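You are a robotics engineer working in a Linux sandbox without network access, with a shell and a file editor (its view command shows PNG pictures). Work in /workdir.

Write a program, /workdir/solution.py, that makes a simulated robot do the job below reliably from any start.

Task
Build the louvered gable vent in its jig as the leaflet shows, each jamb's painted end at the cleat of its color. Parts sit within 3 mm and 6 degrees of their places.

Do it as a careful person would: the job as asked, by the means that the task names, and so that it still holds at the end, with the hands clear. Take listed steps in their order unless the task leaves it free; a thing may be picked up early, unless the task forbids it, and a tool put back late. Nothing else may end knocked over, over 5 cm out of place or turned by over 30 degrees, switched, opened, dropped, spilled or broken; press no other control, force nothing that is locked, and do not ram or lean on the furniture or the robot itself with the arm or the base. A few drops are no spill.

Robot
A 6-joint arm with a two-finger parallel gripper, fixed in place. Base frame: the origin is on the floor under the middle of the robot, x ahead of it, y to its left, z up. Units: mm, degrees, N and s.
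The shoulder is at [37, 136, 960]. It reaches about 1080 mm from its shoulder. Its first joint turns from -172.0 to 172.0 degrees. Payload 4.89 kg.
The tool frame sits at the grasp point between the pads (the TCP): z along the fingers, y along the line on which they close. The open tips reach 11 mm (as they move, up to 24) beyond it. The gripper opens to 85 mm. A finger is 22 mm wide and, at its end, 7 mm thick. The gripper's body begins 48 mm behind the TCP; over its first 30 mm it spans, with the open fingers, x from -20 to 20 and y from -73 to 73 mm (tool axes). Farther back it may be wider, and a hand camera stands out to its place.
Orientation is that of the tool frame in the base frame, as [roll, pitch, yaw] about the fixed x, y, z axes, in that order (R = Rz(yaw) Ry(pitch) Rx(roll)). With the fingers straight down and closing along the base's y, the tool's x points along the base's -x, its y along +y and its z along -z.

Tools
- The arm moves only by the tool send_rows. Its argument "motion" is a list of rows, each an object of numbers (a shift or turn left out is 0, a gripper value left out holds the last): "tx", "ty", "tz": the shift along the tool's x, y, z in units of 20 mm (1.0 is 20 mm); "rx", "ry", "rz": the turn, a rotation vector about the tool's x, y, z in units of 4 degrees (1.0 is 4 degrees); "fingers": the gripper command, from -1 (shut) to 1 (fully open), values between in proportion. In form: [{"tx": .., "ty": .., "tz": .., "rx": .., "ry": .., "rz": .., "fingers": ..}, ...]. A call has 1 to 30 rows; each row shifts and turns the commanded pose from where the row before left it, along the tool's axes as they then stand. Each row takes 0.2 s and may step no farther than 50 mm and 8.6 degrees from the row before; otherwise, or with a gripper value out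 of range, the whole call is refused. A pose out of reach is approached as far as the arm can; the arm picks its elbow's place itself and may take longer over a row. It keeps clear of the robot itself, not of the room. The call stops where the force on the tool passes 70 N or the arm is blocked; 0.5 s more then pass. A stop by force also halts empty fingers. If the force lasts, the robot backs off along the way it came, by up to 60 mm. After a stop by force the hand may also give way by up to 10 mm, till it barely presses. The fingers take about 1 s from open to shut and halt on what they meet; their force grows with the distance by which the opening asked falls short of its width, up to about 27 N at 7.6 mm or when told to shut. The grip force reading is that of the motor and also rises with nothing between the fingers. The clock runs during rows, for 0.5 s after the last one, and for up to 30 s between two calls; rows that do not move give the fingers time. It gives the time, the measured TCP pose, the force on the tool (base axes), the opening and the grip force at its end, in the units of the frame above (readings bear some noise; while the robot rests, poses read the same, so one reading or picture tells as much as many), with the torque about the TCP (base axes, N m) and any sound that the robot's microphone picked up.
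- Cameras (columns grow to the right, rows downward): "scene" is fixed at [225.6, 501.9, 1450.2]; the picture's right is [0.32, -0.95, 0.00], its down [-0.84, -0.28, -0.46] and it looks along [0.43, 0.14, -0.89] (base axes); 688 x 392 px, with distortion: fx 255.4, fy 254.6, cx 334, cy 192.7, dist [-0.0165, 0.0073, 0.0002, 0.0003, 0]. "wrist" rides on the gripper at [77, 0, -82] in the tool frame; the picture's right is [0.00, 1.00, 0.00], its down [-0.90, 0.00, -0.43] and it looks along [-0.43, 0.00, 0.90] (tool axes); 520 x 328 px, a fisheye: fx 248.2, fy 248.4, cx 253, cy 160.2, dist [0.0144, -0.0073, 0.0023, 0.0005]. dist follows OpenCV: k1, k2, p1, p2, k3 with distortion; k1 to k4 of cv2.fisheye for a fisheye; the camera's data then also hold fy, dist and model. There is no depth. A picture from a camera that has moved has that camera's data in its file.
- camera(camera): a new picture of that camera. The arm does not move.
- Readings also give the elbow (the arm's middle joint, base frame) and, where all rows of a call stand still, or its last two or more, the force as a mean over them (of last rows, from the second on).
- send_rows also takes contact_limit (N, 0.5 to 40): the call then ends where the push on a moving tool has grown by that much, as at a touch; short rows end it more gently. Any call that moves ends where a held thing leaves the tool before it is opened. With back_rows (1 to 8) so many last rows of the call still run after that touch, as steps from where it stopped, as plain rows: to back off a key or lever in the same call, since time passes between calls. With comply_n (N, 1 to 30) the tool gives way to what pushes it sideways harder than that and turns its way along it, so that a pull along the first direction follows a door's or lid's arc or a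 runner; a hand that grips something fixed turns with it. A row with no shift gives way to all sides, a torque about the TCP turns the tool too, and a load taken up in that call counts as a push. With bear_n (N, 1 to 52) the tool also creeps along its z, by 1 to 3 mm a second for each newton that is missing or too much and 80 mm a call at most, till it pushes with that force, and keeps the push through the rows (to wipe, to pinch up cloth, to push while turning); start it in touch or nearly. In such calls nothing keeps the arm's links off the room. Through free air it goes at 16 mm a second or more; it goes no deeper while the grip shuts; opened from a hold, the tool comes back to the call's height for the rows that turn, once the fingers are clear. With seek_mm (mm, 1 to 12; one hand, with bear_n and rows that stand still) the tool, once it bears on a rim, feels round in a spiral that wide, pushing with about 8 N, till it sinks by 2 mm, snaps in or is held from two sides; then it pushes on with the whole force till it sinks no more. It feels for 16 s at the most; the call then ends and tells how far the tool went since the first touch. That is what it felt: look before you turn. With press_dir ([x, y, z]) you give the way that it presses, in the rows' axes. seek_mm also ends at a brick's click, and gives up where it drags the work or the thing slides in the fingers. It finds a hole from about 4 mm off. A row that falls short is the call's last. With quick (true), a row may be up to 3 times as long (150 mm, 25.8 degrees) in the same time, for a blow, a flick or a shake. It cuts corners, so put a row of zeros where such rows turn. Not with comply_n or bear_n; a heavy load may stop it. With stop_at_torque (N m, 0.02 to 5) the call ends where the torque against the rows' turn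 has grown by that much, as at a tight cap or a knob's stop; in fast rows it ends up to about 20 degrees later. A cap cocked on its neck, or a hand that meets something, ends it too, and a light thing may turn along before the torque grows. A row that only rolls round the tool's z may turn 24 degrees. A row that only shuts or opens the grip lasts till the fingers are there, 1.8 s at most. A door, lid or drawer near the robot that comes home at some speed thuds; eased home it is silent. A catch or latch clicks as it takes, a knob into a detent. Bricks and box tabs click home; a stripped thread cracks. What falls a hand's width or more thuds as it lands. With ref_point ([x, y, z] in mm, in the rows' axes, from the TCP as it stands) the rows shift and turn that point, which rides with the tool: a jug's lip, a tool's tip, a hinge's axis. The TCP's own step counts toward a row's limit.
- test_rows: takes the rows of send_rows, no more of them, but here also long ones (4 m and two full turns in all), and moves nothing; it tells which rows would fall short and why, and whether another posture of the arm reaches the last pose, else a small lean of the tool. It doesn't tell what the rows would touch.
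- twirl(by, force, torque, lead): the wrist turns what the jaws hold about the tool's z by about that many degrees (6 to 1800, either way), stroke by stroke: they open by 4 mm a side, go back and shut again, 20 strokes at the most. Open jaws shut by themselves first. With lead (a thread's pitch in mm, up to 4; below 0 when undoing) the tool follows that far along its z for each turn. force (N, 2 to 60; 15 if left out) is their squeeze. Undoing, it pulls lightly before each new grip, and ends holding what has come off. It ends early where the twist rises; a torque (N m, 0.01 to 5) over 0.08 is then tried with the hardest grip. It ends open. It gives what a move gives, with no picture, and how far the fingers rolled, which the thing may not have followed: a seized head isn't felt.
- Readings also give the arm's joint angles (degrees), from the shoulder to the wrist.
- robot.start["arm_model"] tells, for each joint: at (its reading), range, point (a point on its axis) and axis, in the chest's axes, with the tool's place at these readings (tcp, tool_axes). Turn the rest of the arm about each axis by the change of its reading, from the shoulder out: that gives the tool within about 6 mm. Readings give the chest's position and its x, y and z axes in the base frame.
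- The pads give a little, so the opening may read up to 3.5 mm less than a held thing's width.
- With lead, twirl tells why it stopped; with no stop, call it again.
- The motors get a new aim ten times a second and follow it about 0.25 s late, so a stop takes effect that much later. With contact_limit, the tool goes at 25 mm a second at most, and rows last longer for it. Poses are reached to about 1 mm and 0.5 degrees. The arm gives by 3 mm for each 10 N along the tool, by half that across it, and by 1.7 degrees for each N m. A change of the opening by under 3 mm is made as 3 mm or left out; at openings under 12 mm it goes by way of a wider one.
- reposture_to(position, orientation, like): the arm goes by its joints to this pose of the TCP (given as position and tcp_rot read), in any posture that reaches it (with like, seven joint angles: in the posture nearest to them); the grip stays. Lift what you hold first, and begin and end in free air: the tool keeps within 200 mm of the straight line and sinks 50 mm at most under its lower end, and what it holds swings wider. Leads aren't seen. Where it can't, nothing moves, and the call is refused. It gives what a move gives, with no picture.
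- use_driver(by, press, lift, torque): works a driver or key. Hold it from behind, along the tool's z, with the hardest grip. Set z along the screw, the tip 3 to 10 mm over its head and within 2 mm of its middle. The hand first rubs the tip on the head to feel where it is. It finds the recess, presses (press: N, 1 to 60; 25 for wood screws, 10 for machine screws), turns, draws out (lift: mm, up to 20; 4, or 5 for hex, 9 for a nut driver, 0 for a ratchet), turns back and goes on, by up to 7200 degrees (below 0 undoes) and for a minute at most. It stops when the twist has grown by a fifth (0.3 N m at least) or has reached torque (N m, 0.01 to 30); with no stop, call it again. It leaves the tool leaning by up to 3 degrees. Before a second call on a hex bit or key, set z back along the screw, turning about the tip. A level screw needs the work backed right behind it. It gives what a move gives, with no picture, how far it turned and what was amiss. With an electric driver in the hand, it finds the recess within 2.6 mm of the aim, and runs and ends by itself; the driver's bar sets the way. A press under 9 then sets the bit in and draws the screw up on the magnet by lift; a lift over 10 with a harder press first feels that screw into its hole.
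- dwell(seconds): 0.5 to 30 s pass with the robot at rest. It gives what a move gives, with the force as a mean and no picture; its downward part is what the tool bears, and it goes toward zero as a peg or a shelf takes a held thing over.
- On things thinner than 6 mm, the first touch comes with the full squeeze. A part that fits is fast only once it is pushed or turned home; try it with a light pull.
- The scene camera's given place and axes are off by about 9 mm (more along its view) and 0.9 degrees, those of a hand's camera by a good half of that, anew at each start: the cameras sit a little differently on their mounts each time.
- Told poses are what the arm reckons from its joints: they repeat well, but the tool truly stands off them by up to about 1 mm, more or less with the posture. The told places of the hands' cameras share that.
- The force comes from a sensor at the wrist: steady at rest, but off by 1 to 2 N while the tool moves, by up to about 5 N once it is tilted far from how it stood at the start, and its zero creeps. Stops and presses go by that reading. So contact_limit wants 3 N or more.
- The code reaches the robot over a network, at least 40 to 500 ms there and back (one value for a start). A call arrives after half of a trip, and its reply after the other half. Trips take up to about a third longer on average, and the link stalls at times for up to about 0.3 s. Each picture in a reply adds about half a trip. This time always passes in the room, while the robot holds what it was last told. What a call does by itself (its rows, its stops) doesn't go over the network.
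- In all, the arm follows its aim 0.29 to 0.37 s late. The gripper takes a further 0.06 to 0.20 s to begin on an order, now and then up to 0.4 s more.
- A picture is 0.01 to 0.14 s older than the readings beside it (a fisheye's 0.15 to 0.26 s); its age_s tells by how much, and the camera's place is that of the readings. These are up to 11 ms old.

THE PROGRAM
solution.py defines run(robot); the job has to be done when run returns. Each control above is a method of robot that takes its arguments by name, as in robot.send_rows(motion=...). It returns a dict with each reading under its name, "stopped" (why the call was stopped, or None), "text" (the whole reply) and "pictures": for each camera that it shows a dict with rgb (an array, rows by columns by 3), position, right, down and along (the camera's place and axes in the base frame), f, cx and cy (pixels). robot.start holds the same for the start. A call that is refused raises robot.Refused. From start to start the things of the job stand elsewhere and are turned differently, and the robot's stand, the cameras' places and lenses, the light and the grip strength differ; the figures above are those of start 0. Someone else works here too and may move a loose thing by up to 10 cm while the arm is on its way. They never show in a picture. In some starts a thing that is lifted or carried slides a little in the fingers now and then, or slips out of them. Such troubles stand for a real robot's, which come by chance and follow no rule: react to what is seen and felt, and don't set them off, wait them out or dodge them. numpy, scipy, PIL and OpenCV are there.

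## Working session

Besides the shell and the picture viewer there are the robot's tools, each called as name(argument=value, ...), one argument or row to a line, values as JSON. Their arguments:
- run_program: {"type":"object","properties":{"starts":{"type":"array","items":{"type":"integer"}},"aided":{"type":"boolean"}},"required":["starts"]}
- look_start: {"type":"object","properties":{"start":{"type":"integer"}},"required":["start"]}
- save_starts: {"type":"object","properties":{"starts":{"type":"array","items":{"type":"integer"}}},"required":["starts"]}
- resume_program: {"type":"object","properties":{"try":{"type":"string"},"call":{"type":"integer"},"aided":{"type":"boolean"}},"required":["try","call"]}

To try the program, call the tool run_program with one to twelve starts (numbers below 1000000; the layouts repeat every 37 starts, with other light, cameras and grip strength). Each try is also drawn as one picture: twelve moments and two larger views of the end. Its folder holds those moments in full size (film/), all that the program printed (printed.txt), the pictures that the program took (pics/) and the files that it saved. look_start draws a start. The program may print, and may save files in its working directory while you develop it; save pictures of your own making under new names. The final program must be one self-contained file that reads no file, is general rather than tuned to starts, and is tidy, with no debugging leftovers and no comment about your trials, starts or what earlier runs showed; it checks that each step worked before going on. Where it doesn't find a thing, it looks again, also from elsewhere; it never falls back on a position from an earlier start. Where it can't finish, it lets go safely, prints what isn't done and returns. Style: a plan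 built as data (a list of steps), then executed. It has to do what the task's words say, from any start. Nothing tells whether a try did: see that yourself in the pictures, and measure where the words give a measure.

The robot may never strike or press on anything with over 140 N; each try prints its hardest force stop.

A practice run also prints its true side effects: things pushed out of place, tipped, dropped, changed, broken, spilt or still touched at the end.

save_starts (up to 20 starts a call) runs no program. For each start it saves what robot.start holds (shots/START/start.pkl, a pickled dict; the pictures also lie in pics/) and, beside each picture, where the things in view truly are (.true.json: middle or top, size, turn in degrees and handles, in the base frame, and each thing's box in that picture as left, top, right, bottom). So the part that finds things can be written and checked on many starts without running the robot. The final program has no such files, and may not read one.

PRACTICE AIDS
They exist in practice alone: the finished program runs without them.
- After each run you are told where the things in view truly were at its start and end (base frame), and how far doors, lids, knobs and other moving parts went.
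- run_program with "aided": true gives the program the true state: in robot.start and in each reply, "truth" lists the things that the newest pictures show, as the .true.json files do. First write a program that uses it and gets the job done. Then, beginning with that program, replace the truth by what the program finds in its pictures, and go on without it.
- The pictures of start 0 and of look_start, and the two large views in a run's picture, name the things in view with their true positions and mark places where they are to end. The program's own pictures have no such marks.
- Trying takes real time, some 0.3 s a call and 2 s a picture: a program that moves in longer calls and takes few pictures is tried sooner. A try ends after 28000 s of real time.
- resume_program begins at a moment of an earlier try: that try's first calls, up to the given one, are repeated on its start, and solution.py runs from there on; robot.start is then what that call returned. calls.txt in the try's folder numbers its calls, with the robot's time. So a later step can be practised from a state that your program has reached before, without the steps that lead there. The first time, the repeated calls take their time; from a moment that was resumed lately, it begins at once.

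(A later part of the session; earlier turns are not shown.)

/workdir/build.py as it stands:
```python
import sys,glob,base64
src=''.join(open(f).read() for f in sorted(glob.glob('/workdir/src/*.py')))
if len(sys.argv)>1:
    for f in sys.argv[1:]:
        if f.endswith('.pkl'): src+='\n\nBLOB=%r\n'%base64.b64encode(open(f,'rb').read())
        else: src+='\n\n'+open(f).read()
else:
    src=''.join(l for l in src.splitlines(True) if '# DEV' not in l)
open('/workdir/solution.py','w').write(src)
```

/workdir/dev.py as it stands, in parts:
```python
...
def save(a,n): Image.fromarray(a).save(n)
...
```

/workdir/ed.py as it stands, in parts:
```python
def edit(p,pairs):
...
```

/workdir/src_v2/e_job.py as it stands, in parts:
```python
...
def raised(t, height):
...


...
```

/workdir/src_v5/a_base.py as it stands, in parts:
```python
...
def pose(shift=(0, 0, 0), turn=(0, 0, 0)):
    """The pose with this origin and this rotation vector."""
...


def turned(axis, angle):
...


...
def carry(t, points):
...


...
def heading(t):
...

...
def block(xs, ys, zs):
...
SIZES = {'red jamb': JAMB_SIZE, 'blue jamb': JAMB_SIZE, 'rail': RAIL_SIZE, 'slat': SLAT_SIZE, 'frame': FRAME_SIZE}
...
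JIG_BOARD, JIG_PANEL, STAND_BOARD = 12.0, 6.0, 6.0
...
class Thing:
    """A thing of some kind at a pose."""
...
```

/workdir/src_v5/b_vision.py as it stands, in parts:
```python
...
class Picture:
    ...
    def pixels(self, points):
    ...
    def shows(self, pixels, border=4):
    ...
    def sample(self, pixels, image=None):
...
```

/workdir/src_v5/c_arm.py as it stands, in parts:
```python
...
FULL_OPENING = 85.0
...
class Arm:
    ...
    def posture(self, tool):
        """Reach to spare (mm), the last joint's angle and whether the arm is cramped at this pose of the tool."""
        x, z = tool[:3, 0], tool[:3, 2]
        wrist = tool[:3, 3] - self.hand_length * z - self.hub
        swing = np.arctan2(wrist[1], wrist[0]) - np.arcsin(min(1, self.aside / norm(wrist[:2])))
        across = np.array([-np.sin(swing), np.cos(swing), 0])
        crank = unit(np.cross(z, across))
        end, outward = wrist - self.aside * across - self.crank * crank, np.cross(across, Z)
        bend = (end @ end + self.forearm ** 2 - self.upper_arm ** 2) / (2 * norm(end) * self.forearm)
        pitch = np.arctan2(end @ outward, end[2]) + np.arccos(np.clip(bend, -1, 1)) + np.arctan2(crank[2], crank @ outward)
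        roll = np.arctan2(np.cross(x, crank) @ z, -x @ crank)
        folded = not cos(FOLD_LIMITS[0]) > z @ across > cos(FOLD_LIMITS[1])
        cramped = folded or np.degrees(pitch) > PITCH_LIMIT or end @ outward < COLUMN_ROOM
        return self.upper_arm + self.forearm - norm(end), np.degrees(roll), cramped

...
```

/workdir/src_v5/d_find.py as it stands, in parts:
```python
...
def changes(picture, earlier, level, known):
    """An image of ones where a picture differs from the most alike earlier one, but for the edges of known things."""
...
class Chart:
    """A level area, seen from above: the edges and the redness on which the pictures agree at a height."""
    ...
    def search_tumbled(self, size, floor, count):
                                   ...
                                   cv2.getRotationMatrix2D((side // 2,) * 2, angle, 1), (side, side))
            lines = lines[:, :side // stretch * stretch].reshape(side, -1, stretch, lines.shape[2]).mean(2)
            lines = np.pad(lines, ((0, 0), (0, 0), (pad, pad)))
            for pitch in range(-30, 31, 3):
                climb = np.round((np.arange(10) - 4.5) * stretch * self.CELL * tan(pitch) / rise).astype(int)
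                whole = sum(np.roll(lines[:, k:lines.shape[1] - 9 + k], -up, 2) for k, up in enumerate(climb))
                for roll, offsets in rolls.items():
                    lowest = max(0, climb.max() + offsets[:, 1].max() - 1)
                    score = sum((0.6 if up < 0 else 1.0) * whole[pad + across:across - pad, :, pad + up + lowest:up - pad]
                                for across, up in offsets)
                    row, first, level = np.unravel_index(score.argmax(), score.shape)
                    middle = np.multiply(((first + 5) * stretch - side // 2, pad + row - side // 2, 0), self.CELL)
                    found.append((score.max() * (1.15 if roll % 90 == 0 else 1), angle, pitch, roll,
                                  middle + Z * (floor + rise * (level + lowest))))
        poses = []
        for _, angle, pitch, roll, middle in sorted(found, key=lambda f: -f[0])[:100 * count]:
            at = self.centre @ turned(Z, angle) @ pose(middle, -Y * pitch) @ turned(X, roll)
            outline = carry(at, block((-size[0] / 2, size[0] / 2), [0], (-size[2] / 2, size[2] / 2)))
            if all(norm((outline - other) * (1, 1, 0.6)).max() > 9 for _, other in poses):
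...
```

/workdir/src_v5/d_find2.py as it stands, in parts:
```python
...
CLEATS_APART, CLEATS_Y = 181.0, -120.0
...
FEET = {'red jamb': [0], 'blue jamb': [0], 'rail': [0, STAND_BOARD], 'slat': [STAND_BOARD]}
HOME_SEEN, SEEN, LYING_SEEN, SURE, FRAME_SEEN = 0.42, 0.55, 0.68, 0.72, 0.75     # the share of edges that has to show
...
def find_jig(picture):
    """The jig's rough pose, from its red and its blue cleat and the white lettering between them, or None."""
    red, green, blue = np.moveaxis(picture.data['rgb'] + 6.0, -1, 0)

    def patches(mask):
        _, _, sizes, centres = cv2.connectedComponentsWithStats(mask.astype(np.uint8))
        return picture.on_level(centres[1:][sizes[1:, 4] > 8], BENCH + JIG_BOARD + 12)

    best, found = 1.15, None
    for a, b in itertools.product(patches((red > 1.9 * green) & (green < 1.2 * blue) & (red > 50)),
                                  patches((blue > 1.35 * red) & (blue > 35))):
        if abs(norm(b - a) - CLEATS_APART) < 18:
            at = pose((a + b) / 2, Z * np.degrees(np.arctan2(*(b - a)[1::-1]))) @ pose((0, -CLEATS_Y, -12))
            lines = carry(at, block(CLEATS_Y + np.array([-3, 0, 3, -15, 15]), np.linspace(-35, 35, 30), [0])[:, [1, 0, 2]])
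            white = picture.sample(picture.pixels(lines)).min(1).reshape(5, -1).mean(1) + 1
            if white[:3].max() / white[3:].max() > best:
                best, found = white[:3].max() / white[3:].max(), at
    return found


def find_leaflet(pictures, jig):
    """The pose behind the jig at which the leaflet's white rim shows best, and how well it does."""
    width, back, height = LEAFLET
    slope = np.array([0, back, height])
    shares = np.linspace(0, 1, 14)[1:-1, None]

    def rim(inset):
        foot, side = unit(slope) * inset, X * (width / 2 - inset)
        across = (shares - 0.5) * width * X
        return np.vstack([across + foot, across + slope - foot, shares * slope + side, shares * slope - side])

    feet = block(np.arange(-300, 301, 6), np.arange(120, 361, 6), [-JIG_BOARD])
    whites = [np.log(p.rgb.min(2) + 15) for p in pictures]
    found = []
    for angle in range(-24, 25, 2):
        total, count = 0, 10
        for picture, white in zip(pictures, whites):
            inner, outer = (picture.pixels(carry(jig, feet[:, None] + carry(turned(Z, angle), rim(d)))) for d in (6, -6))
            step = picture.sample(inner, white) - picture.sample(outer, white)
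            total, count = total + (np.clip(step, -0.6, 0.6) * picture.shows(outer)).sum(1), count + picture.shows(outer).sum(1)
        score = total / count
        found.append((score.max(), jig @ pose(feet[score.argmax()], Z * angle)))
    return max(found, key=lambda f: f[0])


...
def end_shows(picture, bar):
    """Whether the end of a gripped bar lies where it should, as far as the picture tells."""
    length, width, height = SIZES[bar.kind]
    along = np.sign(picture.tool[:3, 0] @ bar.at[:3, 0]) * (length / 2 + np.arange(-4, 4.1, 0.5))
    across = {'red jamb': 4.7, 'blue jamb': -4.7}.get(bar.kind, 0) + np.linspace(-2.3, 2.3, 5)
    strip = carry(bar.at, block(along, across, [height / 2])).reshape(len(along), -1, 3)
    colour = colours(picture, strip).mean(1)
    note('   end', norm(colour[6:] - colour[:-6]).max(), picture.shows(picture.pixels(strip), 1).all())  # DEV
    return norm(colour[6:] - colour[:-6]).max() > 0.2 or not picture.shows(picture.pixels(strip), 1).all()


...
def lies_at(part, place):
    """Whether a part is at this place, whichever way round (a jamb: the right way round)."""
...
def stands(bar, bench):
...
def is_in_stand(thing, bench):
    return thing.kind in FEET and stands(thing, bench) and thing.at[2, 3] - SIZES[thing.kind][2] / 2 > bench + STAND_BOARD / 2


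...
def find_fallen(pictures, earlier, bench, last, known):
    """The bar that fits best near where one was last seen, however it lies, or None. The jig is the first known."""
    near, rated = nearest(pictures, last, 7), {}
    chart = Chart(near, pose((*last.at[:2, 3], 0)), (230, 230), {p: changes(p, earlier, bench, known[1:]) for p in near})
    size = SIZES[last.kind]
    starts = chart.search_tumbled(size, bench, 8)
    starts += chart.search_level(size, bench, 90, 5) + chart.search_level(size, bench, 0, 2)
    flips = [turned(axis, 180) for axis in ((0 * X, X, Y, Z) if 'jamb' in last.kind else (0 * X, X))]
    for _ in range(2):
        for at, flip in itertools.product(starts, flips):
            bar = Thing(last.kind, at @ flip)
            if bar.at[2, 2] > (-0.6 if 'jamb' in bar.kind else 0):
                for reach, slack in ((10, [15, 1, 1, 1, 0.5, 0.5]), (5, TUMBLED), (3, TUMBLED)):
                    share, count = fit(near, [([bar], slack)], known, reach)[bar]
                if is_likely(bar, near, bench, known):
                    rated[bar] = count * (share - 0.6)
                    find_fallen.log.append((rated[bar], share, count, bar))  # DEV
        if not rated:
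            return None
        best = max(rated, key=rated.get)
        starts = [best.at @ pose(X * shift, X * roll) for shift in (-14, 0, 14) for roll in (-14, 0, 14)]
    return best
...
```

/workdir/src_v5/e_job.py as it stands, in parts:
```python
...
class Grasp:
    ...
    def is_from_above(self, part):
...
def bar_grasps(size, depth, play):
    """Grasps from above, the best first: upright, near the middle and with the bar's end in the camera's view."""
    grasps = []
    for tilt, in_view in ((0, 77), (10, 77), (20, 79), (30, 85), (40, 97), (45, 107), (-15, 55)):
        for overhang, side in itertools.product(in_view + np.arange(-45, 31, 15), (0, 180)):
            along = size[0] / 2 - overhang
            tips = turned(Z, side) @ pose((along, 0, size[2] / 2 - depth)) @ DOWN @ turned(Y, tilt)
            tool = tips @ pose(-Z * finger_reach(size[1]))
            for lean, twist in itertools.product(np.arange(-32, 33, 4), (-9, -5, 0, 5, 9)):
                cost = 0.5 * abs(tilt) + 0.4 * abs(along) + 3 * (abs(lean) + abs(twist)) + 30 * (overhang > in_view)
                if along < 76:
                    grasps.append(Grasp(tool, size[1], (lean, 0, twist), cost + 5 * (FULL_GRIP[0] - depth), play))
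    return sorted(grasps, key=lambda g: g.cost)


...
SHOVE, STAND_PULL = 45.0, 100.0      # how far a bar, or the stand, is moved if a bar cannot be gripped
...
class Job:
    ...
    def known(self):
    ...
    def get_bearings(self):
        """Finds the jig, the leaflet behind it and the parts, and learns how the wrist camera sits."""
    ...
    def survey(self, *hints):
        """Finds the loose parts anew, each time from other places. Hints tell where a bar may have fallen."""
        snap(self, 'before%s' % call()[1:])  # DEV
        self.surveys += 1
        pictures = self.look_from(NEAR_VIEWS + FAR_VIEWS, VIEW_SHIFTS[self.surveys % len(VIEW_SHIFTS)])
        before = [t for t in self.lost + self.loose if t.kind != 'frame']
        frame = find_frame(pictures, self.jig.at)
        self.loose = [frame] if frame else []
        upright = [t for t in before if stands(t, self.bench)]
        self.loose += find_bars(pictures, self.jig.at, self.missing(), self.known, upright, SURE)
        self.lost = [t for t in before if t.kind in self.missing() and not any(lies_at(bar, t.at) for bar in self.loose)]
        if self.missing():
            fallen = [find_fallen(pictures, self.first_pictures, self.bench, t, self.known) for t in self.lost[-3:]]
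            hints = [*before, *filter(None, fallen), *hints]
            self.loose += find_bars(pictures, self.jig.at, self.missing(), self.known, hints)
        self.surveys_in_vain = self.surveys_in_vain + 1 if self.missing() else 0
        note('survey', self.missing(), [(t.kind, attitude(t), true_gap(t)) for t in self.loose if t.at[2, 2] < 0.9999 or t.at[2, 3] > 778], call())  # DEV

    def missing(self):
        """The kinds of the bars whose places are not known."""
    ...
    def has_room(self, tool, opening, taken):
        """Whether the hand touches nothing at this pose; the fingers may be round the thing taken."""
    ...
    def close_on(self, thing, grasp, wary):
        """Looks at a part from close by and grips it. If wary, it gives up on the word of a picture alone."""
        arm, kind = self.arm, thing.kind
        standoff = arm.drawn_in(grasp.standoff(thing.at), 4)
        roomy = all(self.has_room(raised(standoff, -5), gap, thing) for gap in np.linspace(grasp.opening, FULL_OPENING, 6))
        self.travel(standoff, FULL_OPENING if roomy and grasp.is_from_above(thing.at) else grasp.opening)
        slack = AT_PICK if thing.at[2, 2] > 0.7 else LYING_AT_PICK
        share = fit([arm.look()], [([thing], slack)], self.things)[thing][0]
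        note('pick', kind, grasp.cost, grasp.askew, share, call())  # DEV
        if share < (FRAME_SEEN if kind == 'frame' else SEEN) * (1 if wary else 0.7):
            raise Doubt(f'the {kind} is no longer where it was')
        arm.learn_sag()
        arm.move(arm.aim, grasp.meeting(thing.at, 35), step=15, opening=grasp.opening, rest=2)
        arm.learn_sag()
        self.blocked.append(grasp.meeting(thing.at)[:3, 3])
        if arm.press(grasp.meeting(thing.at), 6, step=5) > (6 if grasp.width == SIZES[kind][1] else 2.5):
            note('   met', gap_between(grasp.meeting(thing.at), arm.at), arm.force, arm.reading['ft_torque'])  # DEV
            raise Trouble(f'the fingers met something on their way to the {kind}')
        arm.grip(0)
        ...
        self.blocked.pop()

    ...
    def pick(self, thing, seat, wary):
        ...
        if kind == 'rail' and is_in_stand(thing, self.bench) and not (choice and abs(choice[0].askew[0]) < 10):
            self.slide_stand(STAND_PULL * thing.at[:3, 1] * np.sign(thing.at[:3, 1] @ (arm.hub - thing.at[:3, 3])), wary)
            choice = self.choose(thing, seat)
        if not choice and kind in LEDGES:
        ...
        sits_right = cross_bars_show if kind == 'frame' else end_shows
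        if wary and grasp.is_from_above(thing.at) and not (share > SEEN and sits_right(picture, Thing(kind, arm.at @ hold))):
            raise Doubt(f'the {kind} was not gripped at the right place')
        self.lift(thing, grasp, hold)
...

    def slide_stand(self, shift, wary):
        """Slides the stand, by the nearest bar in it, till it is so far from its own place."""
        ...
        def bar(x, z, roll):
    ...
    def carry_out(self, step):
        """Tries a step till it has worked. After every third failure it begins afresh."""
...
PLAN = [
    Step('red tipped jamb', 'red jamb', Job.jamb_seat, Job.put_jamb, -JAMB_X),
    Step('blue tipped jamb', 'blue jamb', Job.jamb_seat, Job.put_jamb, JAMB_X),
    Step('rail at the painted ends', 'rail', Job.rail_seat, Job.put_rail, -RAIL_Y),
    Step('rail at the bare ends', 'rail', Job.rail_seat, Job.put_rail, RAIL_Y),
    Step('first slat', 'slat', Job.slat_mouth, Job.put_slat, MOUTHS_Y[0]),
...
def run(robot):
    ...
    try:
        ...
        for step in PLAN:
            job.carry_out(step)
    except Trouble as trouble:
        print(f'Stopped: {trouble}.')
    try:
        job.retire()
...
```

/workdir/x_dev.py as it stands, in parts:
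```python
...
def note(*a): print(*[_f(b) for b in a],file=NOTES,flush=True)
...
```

```bash
cd /workdir && cat ed.py x_t.py x_dev.py && cat > e1.py <<'EOF'
from ed import edit
edit('c_arm.py',[("""        pitch = np.arctan2(end @ outward, end[2]) + np.arccos(np.clip(bend, -1, 1)) + np.arctan2(crank[2], crank @ outward)
""","""        forearm_pitch = np.arctan2(end @ outward, end[2]) + np.arccos(np.clip(bend, -1, 1))
        pitch = forearm_pitch + np.arctan2(crank[2], crank @ outward)
""")])
edit('d_find.py',[("""                    score = sum((0.6 if up < 0 else 1.0) * whole[pad + across:across - pad, :, pad + up + lowest:up - pad]
                                for across, up in offsets)
""","""                    score = sum(whole[pad + across:across - pad, :, pad + up + lowest:up - pad] * (0.6 if up < 0 else 1)
                                for across, up in offsets)
""")])
edit('d_find2.py',[
("""            lines = carry(at, block(CLEATS_Y + np.array([-3, 0, 3, -15, 15]), np.linspace(-35, 35, 30), [0])[:, [1, 0, 2]])
            white = picture.sample(picture.pixels(lines)).min(1).reshape(5, -1).mean(1) + 1
""","""            white = picture.sample(picture.pixels(carry(at, lines))).min(1).reshape(5, -1).mean(1) + 1
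"""),
("""    best, found = 1.15, None
""","""    lines = block(CLEATS_Y + np.array([-3, 0, 3, -15, 15]), np.linspace(-35, 35, 30), [0])[:, [1, 0, 2]]
    best, found = 1.15, None
"""),
("""            inner, outer = (picture.pixels(carry(jig, feet[:, None] + carry(turned(Z, angle), rim(d)))) for d in (6, -6))
            step = picture.sample(inner, white) - picture.sample(outer, white)
            total, count = total + (np.clip(step, -0.6, 0.6) * picture.shows(outer)).sum(1), count + picture.shows(outer).sum(1)
""","""            inner, outer = map(picture.pixels, rims)
            step = picture.sample(inner, white) - picture.sample(outer, white)
            total += (np.clip(step, -0.6, 0.6) * picture.shows(outer)).sum(1)
            count += picture.shows(outer).sum(1)
"""),
("""        total, count = 0, 10
""","""        rims = [carry(jig, feet[:, None] + carry(turned(Z, angle), rim(inset))) for inset in (6, -6)]
        total, count = 0, 10
"""),
("    length, width, height = SIZES[bar.kind]\n","    length, _, height = SIZES[bar.kind]\n"),
("""    return thing.kind in FEET and stands(thing, bench) and thing.at[2, 3] - SIZES[thing.kind][2] / 2 > bench + STAND_BOARD / 2
""","""    foot = thing.at[2, 3] - SIZES[thing.kind][2] / 2
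    return thing.kind in FEET and stands(thing, bench) and foot > bench + STAND_BOARD / 2
"""),
("""    chart = Chart(near, pose((*last.at[:2, 3], 0)), (230, 230), {p: changes(p, earlier, bench, known[1:]) for p in near})
""","""    masks = {p: changes(p, earlier, bench, known[1:]) for p in near}
    chart = Chart(near, pose((*last.at[:2, 3], 0)), (230, 230), masks)
"""),
])
edit('e_job.py',[
("""    grasps = []
    for face, side, along, depth, play, lean in itertools.product(
            (1, -1), (0, 180), (0, 20, -20, 40, -40, 78, -78), {size[1] - 1.5, 13, 6.5, 4.5}, (12, 5), range(-16, 17, 8)):
""","""    grasps, depths = [], {size[1] - 1.5, 13, 6.5, 4.5}
    for face, side, along, depth, play, lean in itertools.product(
            (1, -1), (0, 180), (0, 20, -20, 40, -40, 78, -78), depths, (12, 5), range(-16, 17, 8)):
"""),
("""        self.lost = [t for t in before if t.kind in self.missing() and not any(lies_at(bar, t.at) for bar in self.loose)]
""","""        self.lost = [t for t in before
                     if t.kind in self.missing() and not any(lies_at(bar, t.at) for bar in self.loose)]
"""),
("""        roomy = all(self.has_room(raised(standoff, -5), gap, thing) for gap in np.linspace(grasp.opening, FULL_OPENING, 6))
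""","""        gaps = np.linspace(grasp.opening, FULL_OPENING, 6)
        roomy = all(self.has_room(raised(standoff, -5), gap, thing) for gap in gaps)
"""),
("""            self.slide_stand(STAND_PULL * thing.at[:3, 1] * np.sign(thing.at[:3, 1] @ (arm.hub - thing.at[:3, 3])), wary)
""","""            nearer = thing.at[:3, 1] * np.sign(thing.at[:3, 1] @ (arm.hub - thing.at[:3, 3]))
            self.slide_stand(STAND_PULL * nearer, wary)
"""),
("""        if wary and grasp.is_from_above(thing.at) and not (share > SEEN and sits_right(picture, Thing(kind, arm.at @ hold))):
""","""        gripped = Thing(kind, arm.at @ hold)
        if wary and grasp.is_from_above(thing.at) and not (share > SEEN and sits_right(picture, gripped)):
"""),
("""            job.carry_out(step)
    except Trouble as trouble:
        print(f'Stopped: {trouble}.')
""","""            job.carry_out(step)
    except Exception as trouble:       # whatever ends the job, the hand has to let go and get clear
        print(f'Stopped: {trouble}.')
"""),
])
EOF
python e1.py && python build.py && python lint.py
cat > x_sweep.py <<'EOF'
_find_jig = find_jig
def find_jig(picture):
    at = _find_jig(picture) if picture.fisheye else None
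    note('sighting', picture.fisheye, None if at is None else (at[:3, 3], heading(at)))
    return at
def run(robot):
    job = Job(robot, [step.kind for step in PLAN])
    try:
        job.get_bearings()
        print('found', len(job.loose), job.jig.at[:3, 3].round(1))
    except Trouble as t:
        print('trouble', t)
EOF
python build.py x_dev.py x_sweep.py
```

```text
def edit(p,pairs):
    s=open('/workdir/src/'+p).read()
    for a,b in pairs:
        assert s.count(a)==1,(s.count(a),a); s=s.replace(a,b)
    open('/workdir/src/'+p,'w').write(s)
run_job=run
def run(robot):
    global REC,NOTES
    NOTES=open('notes.txt','w')
    robot=REC=Rec(robot)
    try: run_job(robot)
    finally: robot.save()
import pickle, time, base64, zlib
np.set_printoptions(precision=2,suppress=True,linewidth=200)
def _f(a):
    if isinstance(a,(tuple,list,np.ndarray)): return '('+' '.join(_f(b) for b in a)+')'
    if isinstance(a,(float,np.floating)): return '%.2f'%a if abs(a)<10 else '%.1f'%a
    return str(a)
NOTES=None
def note(*a): print(*[_f(b) for b in a],file=NOTES,flush=True)
class Rec:
    def __init__(s,r): s.r=r; s.start=r.start; s.Refused=r.Refused; s.log=[('start',{},r.start)]
    def __getattr__(s,n):
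        def f(**k):
            o=getattr(s.r,n)(**k); s.log.append((n,k,o)); return o
        return f
    def save(s): pickle.dump(s.log,open('log.pkl','wb'))
def from_truth(t):
    n=t['name']; c=np.array(t['centre'],float); z0=t['foot_top_z'][0]
    if 'jamb' in n: return Thing(n.split()[0]+' jamb',pose((*c[:2],z0+28),Z*(t['yaw']+90)))
    k={'louver slat':'slat','thick frame rail':'rail','face frame':'frame'}.get(n)
    if k: return Thing(k,pose((*c[:2],z0+{'slat':26,'rail':25,'frame':7.5}[k]),Z*t['yaw']))
REC=None
def call(): return '#%d'%(len(REC.log)-1) if REC else ''
def true_gap(thing):
    tr=[o['truth'] for _,_,o in REC.log if o.get('truth')] if REC else []
    if not tr: return ''
    tr=tr[-1]; tr=tr['things'] if isinstance(tr,dict) else tr
    t=min(tr,key=lambda t:norm(np.array(t['centre'])-thing.at[:3,3]))
    c=np.array(t['centre'])-thing.at[:3,3]-Z*5*('jamb' in t['name'])
    return 'TRUE '+_f(thing.at[:3,:3].T@c)+' tilt %s'%t.get('tilt')
def attitude(b): return 'at %s head %.0f pitch %.0f roll %.0f'%(_f(b.at[:3,3]),heading(b.at),np.degrees(np.arcsin(b.at[2,0])),np.degrees(np.arctan2(b.at[2,1],b.at[2,2])))
def _enc(v):
    if isinstance(v,Thing): return ('T',v.kind,v.at)
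    if isinstance(v,Grasp): return ('G',v.tool,v.width,v.askew,v.cost,v.opening-v.width-.5*norm(v.askew),v.up)
    if isinstance(v,(list,tuple)): return [_enc(x) for x in v]
    return v
def _dec(v):
    if isinstance(v,tuple): return Thing(*v[1:]) if v[0]=='T' else Grasp(*v[1:])
    return [_dec(x) for x in v] if isinstance(v,list) else v
def snap(job,name):
    d={k:_enc(v) for k,v in job.__dict__.items() if k not in('arm','first_pictures')}; d['arm']={k:v for k,v in job.arm.__dict__.items() if k not in('robot','reading')}
    pickle.dump(d,open('snap_%s.pkl'%name,'wb'))
def restore(robot,blob):
    d=pickle.loads(base64.b64decode(blob))
    job=Job.__new__(Job); arm=job.arm=Arm.__new__(Arm); arm.__dict__.update(d.pop('arm')); arm.robot=robot
    job.__dict__.update({k:_dec(v) for k,v in d.items()})
    arm.reading=robot.dwell(seconds=.5)
    return job
1735 lines
```

run_program(
  starts=[1,2,5,9,14,22],
)

```text
start 1: the program ran to its end; ended at 71 s after 27 calls; force stops 0; side effects: none; picture: runs/037_start1/film.png
truly, at the start (base frame, mm): red tipped jamb middle [294.0, 627.0, 773.0], turned -57.0 degrees; blue tipped jamb middle [591.0, 453.0, 773.0], turned -52.0 degrees; louver slat middle [606.0, 217.0, 772.0], turned -36.0 degrees; louver slat middle [633.0, 255.0, 772.0], turned -36.0 degrees; louver slat middle [660.0, 292.0, 772.0], turned -36.0 degrees; louver slat middle [687.0, 329.0, 772.0], turned -36.0 degrees; thick frame rail middle [714.0, 367.0, 771.0], turned -36.0 degrees; thick frame rail middle [840.0, 457.0, 765.0], turned 141.0 degrees; face frame middle [181.0, 768.0, 747.0], turned 53.0 degrees; slat stand middle [674.0, 311.0, 751.0], turned -36.0 degrees; red test cap middle [839.0, 7.0, 752.0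], turned -133.0 degrees
truly, at the end (base frame, mm): red tipped jamb middle [294.0, 627.0, 773.0], turned -57.0 degrees; blue tipped jamb middle [591.0, 453.0, 773.0], turned -52.0 degrees; louver slat middle [606.0, 217.0, 772.0], turned -36.0 degrees; louver slat middle [633.0, 255.0, 772.0], turned -36.0 degrees; louver slat middle [660.0, 292.0, 772.0], turned -36.0 degrees; louver slat middle [687.0, 329.0, 772.0], turned -36.0 degrees; thick frame rail middle [714.0, 367.0, 771.0], turned -36.0 degrees; thick frame rail middle [840.0, 457.0, 765.0], turned 141.0 degrees; face frame middle [181.0, 768.0, 747.0], turned 53.0 degrees; slat stand middle [674.0, 311.0, 751.0], turned -36.0 degrees; leaflet middle [626.0, 763.0, 873.0], turned -49.0 degrees; plaster guard middle [996.0, 189.0, 768.0], turned -43.0 degrees
sighting False None
sighting True ((435.8 547.0 752.0) -42.4)
bearings 1.62 9 ((-5.15 5.07 3.27) (-0.26 -0.22 0.40)) (447.1 546.3 752.1)
found 9 [447.1 546.3 752.1]

start 2: the program ran to its end; ended at 68 s after 27 calls; force stops 0; side effects: none; picture: runs/037_start2/film.png
truly, at the start (base frame, mm): red tipped jamb middle [497.0, 627.0, 773.0], turned -47.0 degrees; blue tipped jamb middle [821.0, 522.0, 773.0], turned -146.0 degrees; louver slat middle [703.0, 207.0, 772.0], turned -42.0 degrees; louver slat middle [734.0, 241.0, 772.0], turned -42.0 degrees; louver slat middle [765.0, 275.0, 772.0], turned -42.0 degrees; louver slat middle [796.0, 309.0, 772.0], turned -42.0 degrees; thick frame rail middle [826.0, 343.0, 771.0], turned -42.0 degrees; thick frame rail middle [995.0, 375.0, 765.0], turned -44.0 degrees; face frame middle [405.0, 804.0, 747.0], turned -130.0 degrees
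truly, at the end (base frame, mm): red tipped jamb middle [497.0, 627.0, 773.0], turned -47.0 degrees; blue tipped jamb middle [821.0, 522.0, 773.0], turned -146.0 degrees; louver slat middle [703.0, 207.0, 772.0], turned -42.0 degrees; louver slat middle [734.0, 241.0, 772.0], turned -42.0 degrees; louver slat middle [765.0, 275.0, 772.0], turned -42.0 degrees; louver slat middle [796.0, 309.0, 772.0], turned -42.0 degrees; thick frame rail middle [826.0, 343.0, 771.0], turned -42.0 degrees; thick frame rail middle [995.0, 375.0, 765.0], turned -44.0 degrees; face frame middle [405.0, 804.0, 747.0], turned -130.0 degrees; slat stand middle [780.0, 292.0, 751.0], turned -42.0 degrees; leaflet middle [907.0, 712.0, 873.0], turned -45.0 degrees; plaster guard middle [1131.0, 132.0, 768.0], turned -46.0 degrees
sighting False None
sighting True ((604.2 506.2 752.0) -45.9)
bearings 1.55 9 ((3.18 2.56 -3.85) (-0.17 0.46 -0.29)) (602.1 518.0 752.2)
found 9 [602.1 518.  752.2]

start 5: the program ran to its end; ended at 71 s after 27 calls; force stops 0; side effects: none; picture: runs/037_start5/film.png
truly, at the start (base frame, mm): red tipped jamb middle [448.0, 663.0, 773.0], turned -52.0 degrees; blue tipped jamb middle [688.0, 381.0, 773.0], turned -47.0 degrees; louver slat middle [769.0, 211.0, 772.0], turned -33.0 degrees; louver slat middle [794.0, 250.0, 772.0], turned -33.0 degrees; louver slat middle [819.0, 289.0, 772.0], turned -33.0 degrees; louver slat middle [844.0, 327.0, 772.0], turned -33.0 degrees; thick frame rail middle [869.0, 366.0, 771.0], turned -33.0 degrees; thick frame rail middle [893.0, 405.0, 771.0], turned -33.0 degrees; face frame middle [298.0, 755.0, 747.0], turned -49.0 degrees
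truly, at the end (base frame, mm): red tipped jamb middle [448.0, 663.0, 773.0], turned -52.0 degrees; blue tipped jamb middle [688.0, 381.0, 773.0], turned -47.0 degrees; louver slat middle [769.0, 211.0, 772.0], turned -33.0 degrees; louver slat middle [794.0, 250.0, 772.0], turned -33.0 degrees; louver slat middle [819.0, 289.0, 772.0], turned -33.0 degrees; louver slat middle [844.0, 327.0, 772.0], turned -33.0 degrees; thick frame rail middle [869.0, 366.0, 771.0], turned -33.0 degrees; thick frame rail middle [893.0, 405.0, 771.0], turned -33.0 degrees; face frame middle [298.0, 755.0, 747.0], turned -49.0 degrees; slat stand middle [831.0, 308.0, 751.0], turned -33.0 degrees; leaflet middle [838.0, 734.0, 873.0], turned -42.0 degrees; plaster guard middle [1065.0, 134.0, 768.0], turned -47.0 degrees
sighting False None
sighting True ((551.6 530.4 752.0) -47.1)
bearings 1.78 9 ((1.02 -2.10 8.25) (0.26 0.40 0.01)) (546.6 532.7 752.5)
found 9 [546.6 532.7 752.5]

start 9: the program ran to its end; ended at 65 s after 27 calls; force stops 0; side effects: none; picture: runs/037_start9/film.png
truly, at the start (base frame, mm): red tipped jamb middle [430.0, 487.0, 773.0], turned 124.0 degrees; blue tipped jamb middle [711.0, 311.0, 773.0], turned 123.0 degrees; louver slat middle [731.0, 88.0, 772.0], turned -55.0 degrees; louver slat middle [769.0, 114.0, 772.0], turned -55.0 degrees; louver slat middle [807.0, 141.0, 772.0], turned -55.0 degrees; louver slat middle [844.0, 167.0, 772.0], turned -55.0 degrees; thick frame rail middle [882.0, 194.0, 771.0], turned -55.0 degrees; thick frame rail middle [919.0, 220.0, 771.0], turned -55.0 degrees; face frame middle [359.0, 666.0, 747.0], turned -49.0 degrees
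truly, at the end (base frame, mm): red tipped jamb middle [430.0, 487.0, 773.0], turned 124.0 degrees; blue tipped jamb middle [711.0, 311.0, 773.0], turned 123.0 degrees; louver slat middle [731.0, 88.0, 772.0], turned -55.0 degrees; louver slat middle [769.0, 114.0, 772.0], turned -55.0 degrees; louver slat middle [807.0, 141.0, 772.0], turned -55.0 degrees; louver slat middle [844.0, 167.0, 772.0], turned -55.0 degrees; thick frame rail middle [882.0, 194.0, 771.0], turned -55.0 degrees; thick frame rail middle [919.0, 220.0, 771.0], turned -55.0 degrees; face frame middle [359.0, 666.0, 747.0], turned -49.0 degrees; slat stand middle [825.0, 154.0, 751.0], turned -55.0 degrees; leaflet middle [832.0, 629.0, 873.0], turned -58.0 degrees; plaster guard middle [1086.0, -9.0, 768.0], turned -50.0 degrees
sighting False None
sighting True ((581.8 417.6 752.0) -50.2)
bearings 1.57 9 ((-2.83 3.05 6.74) (0.22 -0.27 -0.15)) (585.3 412.5 752.2)
found 9 [585.3 412.5 752.2]

start 14: the program ran to its end; ended at 65 s after 27 calls; force stops 0; side effects: none; picture: runs/037_start14/film.png
truly, at the start (base frame, mm): red tipped jamb middle [386.0, 606.0, 773.0], turned -45.0 degrees; blue tipped jamb middle [665.0, 546.0, 773.0], turned -128.0 degrees; louver slat middle [623.0, 153.0, 772.0], turned -49.0 degrees; louver slat middle [657.0, 183.0, 772.0], turned -49.0 degrees; louver slat middle [692.0, 214.0, 772.0], turned -49.0 degrees; louver slat middle [726.0, 244.0, 772.0], turned -49.0 degrees; thick frame rail middle [761.0, 274.0, 771.0], turned -49.0 degrees; thick frame rail middle [795.0, 305.0, 771.0], turned -49.0 degrees; face frame middle [260.0, 741.0, 747.0], turned -54.0 degrees
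truly, at the end (base frame, mm): red tipped jamb middle [386.0, 606.0, 773.0], turned -45.0 degrees; blue tipped jamb middle [665.0, 546.0, 773.0], turned -128.0 degrees; louver slat middle [623.0, 153.0, 772.0], turned -49.0 degrees; louver slat middle [657.0, 183.0, 772.0], turned -49.0 degrees; louver slat middle [692.0, 214.0, 772.0], turned -49.0 degrees; louver slat middle [726.0, 244.0, 772.0], turned -49.0 degrees; thick frame rail middle [761.0, 274.0, 771.0], turned -49.0 degrees; thick frame rail middle [795.0, 305.0, 771.0], turned -49.0 degrees; face frame middle [260.0, 741.0, 747.0], turned -54.0 degrees; slat stand middle [709.0, 229.0, 751.0], turned -49.0 degrees; plaster guard middle [1006.0, 99.0, 768.0], turned -46.0 degrees; leaflet middle [719.0, 735.0, 873.0], turned -51.0 degrees
sighting False None
sighting True ((479.2 484.0 752.0) -45.9)
bearings 1.59 9 ((2.64 5.01 -6.27) (-0.41 0.32 0.16)) (480.3 488.8 752.2)
found 9 [480.3 488.8 752.2]

start 22: the program ran to its end; ended at 62 s after 27 calls; force stops 0; side effects: none; picture: runs/037_start22/film.png
truly, at the start (base frame, mm): red tipped jamb middle [215.0, 675.0, 773.0], turned -33.0 degrees; blue tipped jamb middle [597.0, 671.0, 773.0], turned -128.0 degrees; louver slat middle [478.0, 351.0, 772.0], turned -43.0 degrees; louver slat middle [509.0, 384.0, 772.0], turned -43.0 degrees; louver slat middle [540.0, 418.0, 772.0], turned -43.0 degrees; louver slat middle [571.0, 452.0, 772.0], turned -43.0 degrees; thick frame rail middle [602.0, 486.0, 771.0], turned -43.0 degrees; thick frame rail middle [633.0, 520.0, 771.0], turned -43.0 degrees; face frame middle [121.0, 829.0, 747.0], turned -38.0 degrees; slat stand middle [555.0, 435.0, 751.0], turned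 -43.0 degrees
truly, at the end (base frame, mm): red tipped jamb middle [215.0, 675.0, 773.0], turned -33.0 degrees; blue tipped jamb middle [597.0, 671.0, 773.0], turned -128.0 degrees; louver slat middle [478.0, 351.0, 772.0], turned -43.0 degrees; louver slat middle [509.0, 384.0, 772.0], turned -43.0 degrees; louver slat middle [540.0, 418.0, 772.0], turned -43.0 degrees; louver slat middle [571.0, 452.0, 772.0], turned -43.0 degrees; thick frame rail middle [602.0, 486.0, 771.0], turned -43.0 degrees; thick frame rail middle [633.0, 520.0, 771.0], turned -43.0 degrees; face frame middle [121.0, 829.0, 747.0], turned -38.0 degrees; slat stand middle [555.0, 435.0, 751.0], turned -43.0 degrees; plaster guard middle [955.0, 308.0, 768.0], turned -38.0 degrees; leaflet middle [556.0, 914.0, 873.0], turned -31.0 degrees
sighting False None
sighting True ((391.7 615.6 752.0) -38.2)
bearings 1.80 9 ((3.50 -0.86 -4.40) (0.06 0.45 0.25)) (382.7 622.5 752.2)
found 9 [382.7 622.5 752.2]
```

```bash
cd /workdir && python build.py && python lint.py && cp -r src src_v6 && md5sum solution.py && ls v pics | head -60
```

```text
1735 lines
1453f865d495d4d2b282588817d589f7  solution.py
pics:

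v:
017_start75.pkl
017_start77.pkl
017_start79.pkl
017_start81.pkl
017_start83.pkl
017_start85.pkl
a.png
b.png
e0.png
e1.png
e10.png
e11.png
e12.png
e13.png
e2.png
e3.png
e4.png
e5.png
e6.png
e7.png
e8.png
e9.png
p0.txt
p1.txt
```

```bash
cd /workdir && ls runs/036_start177/film && python -c "
from PIL import Image
import glob
im=Image.open('runs/037_start22/pics/'+sorted(f for f in __import__('os').listdir('runs/037_start22/pics') if 'scene.png' in f)[0]); print(im.size)
" && cat > t22.py <<'EOF'
import json,glob,numpy as np,cv2
from PIL import Image
import solution as S
fs=sorted(glob.glob('runs/037_start22/pics/*_wrist.png'))
W=Image.new('RGB',(520*4,328*4))
for i,f in enumerate(fs[-16:]): W.paste(Image.open(f),(520*(i%4),328*(i//4)))
W.save('v.png'); print(fs[-16:])
EOF
python t22.py
```

```text
00_0s.png
01_40s.png
02_104s.png
03_153s.png
04_222s.png
05_305s.png
06_397s.png
07_478s.png
08_691s.png
09_921s.png
10_1022s.png
11_1182s.png
(688, 392)
['runs/037_start22/pics/000_wrist.png', 'runs/037_start22/pics/003_wrist.png', 'runs/037_start22/pics/006_wrist.png', 'runs/037_start22/pics/008_wrist.png', 'runs/037_start22/pics/011_wrist.png', 'runs/037_start22/pics/013_wrist.png', 'runs/037_start22/pics/016_wrist.png', 'runs/037_start22/pics/018_wrist.png', 'runs/037_start22/pics/021_wrist.png', 'runs/037_start22/pics/023_wrist.png', 'runs/037_start22/pics/026_wrist.png', 'runs/037_start22/pics/029_wrist.png', 'runs/037_start22/pics/031_wrist.png', 'runs/037_start22/pics/034_wrist.png']
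```

View /workdir/runs/036_start177/film.png

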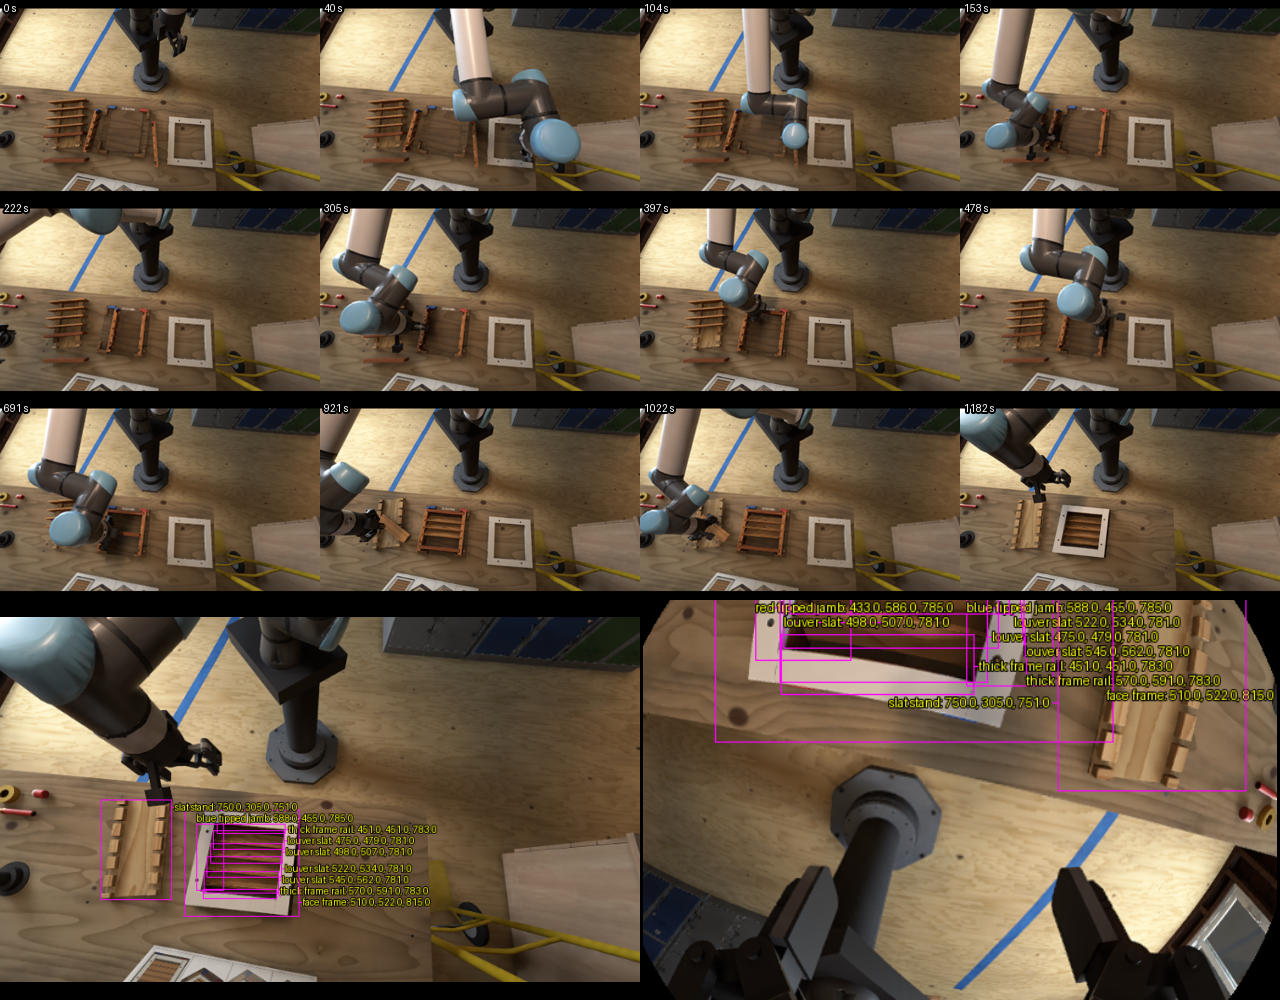

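```bash
cd /workdir && ls runs | head -8 && ls runs/001*/pics | head -40
```

```text
002_start1
004_start0
005_start0
006_start0
007_start2
007_start33
007_start35
008_start0ls: cannot access 'runs/001*/pics': No such file or directory
```

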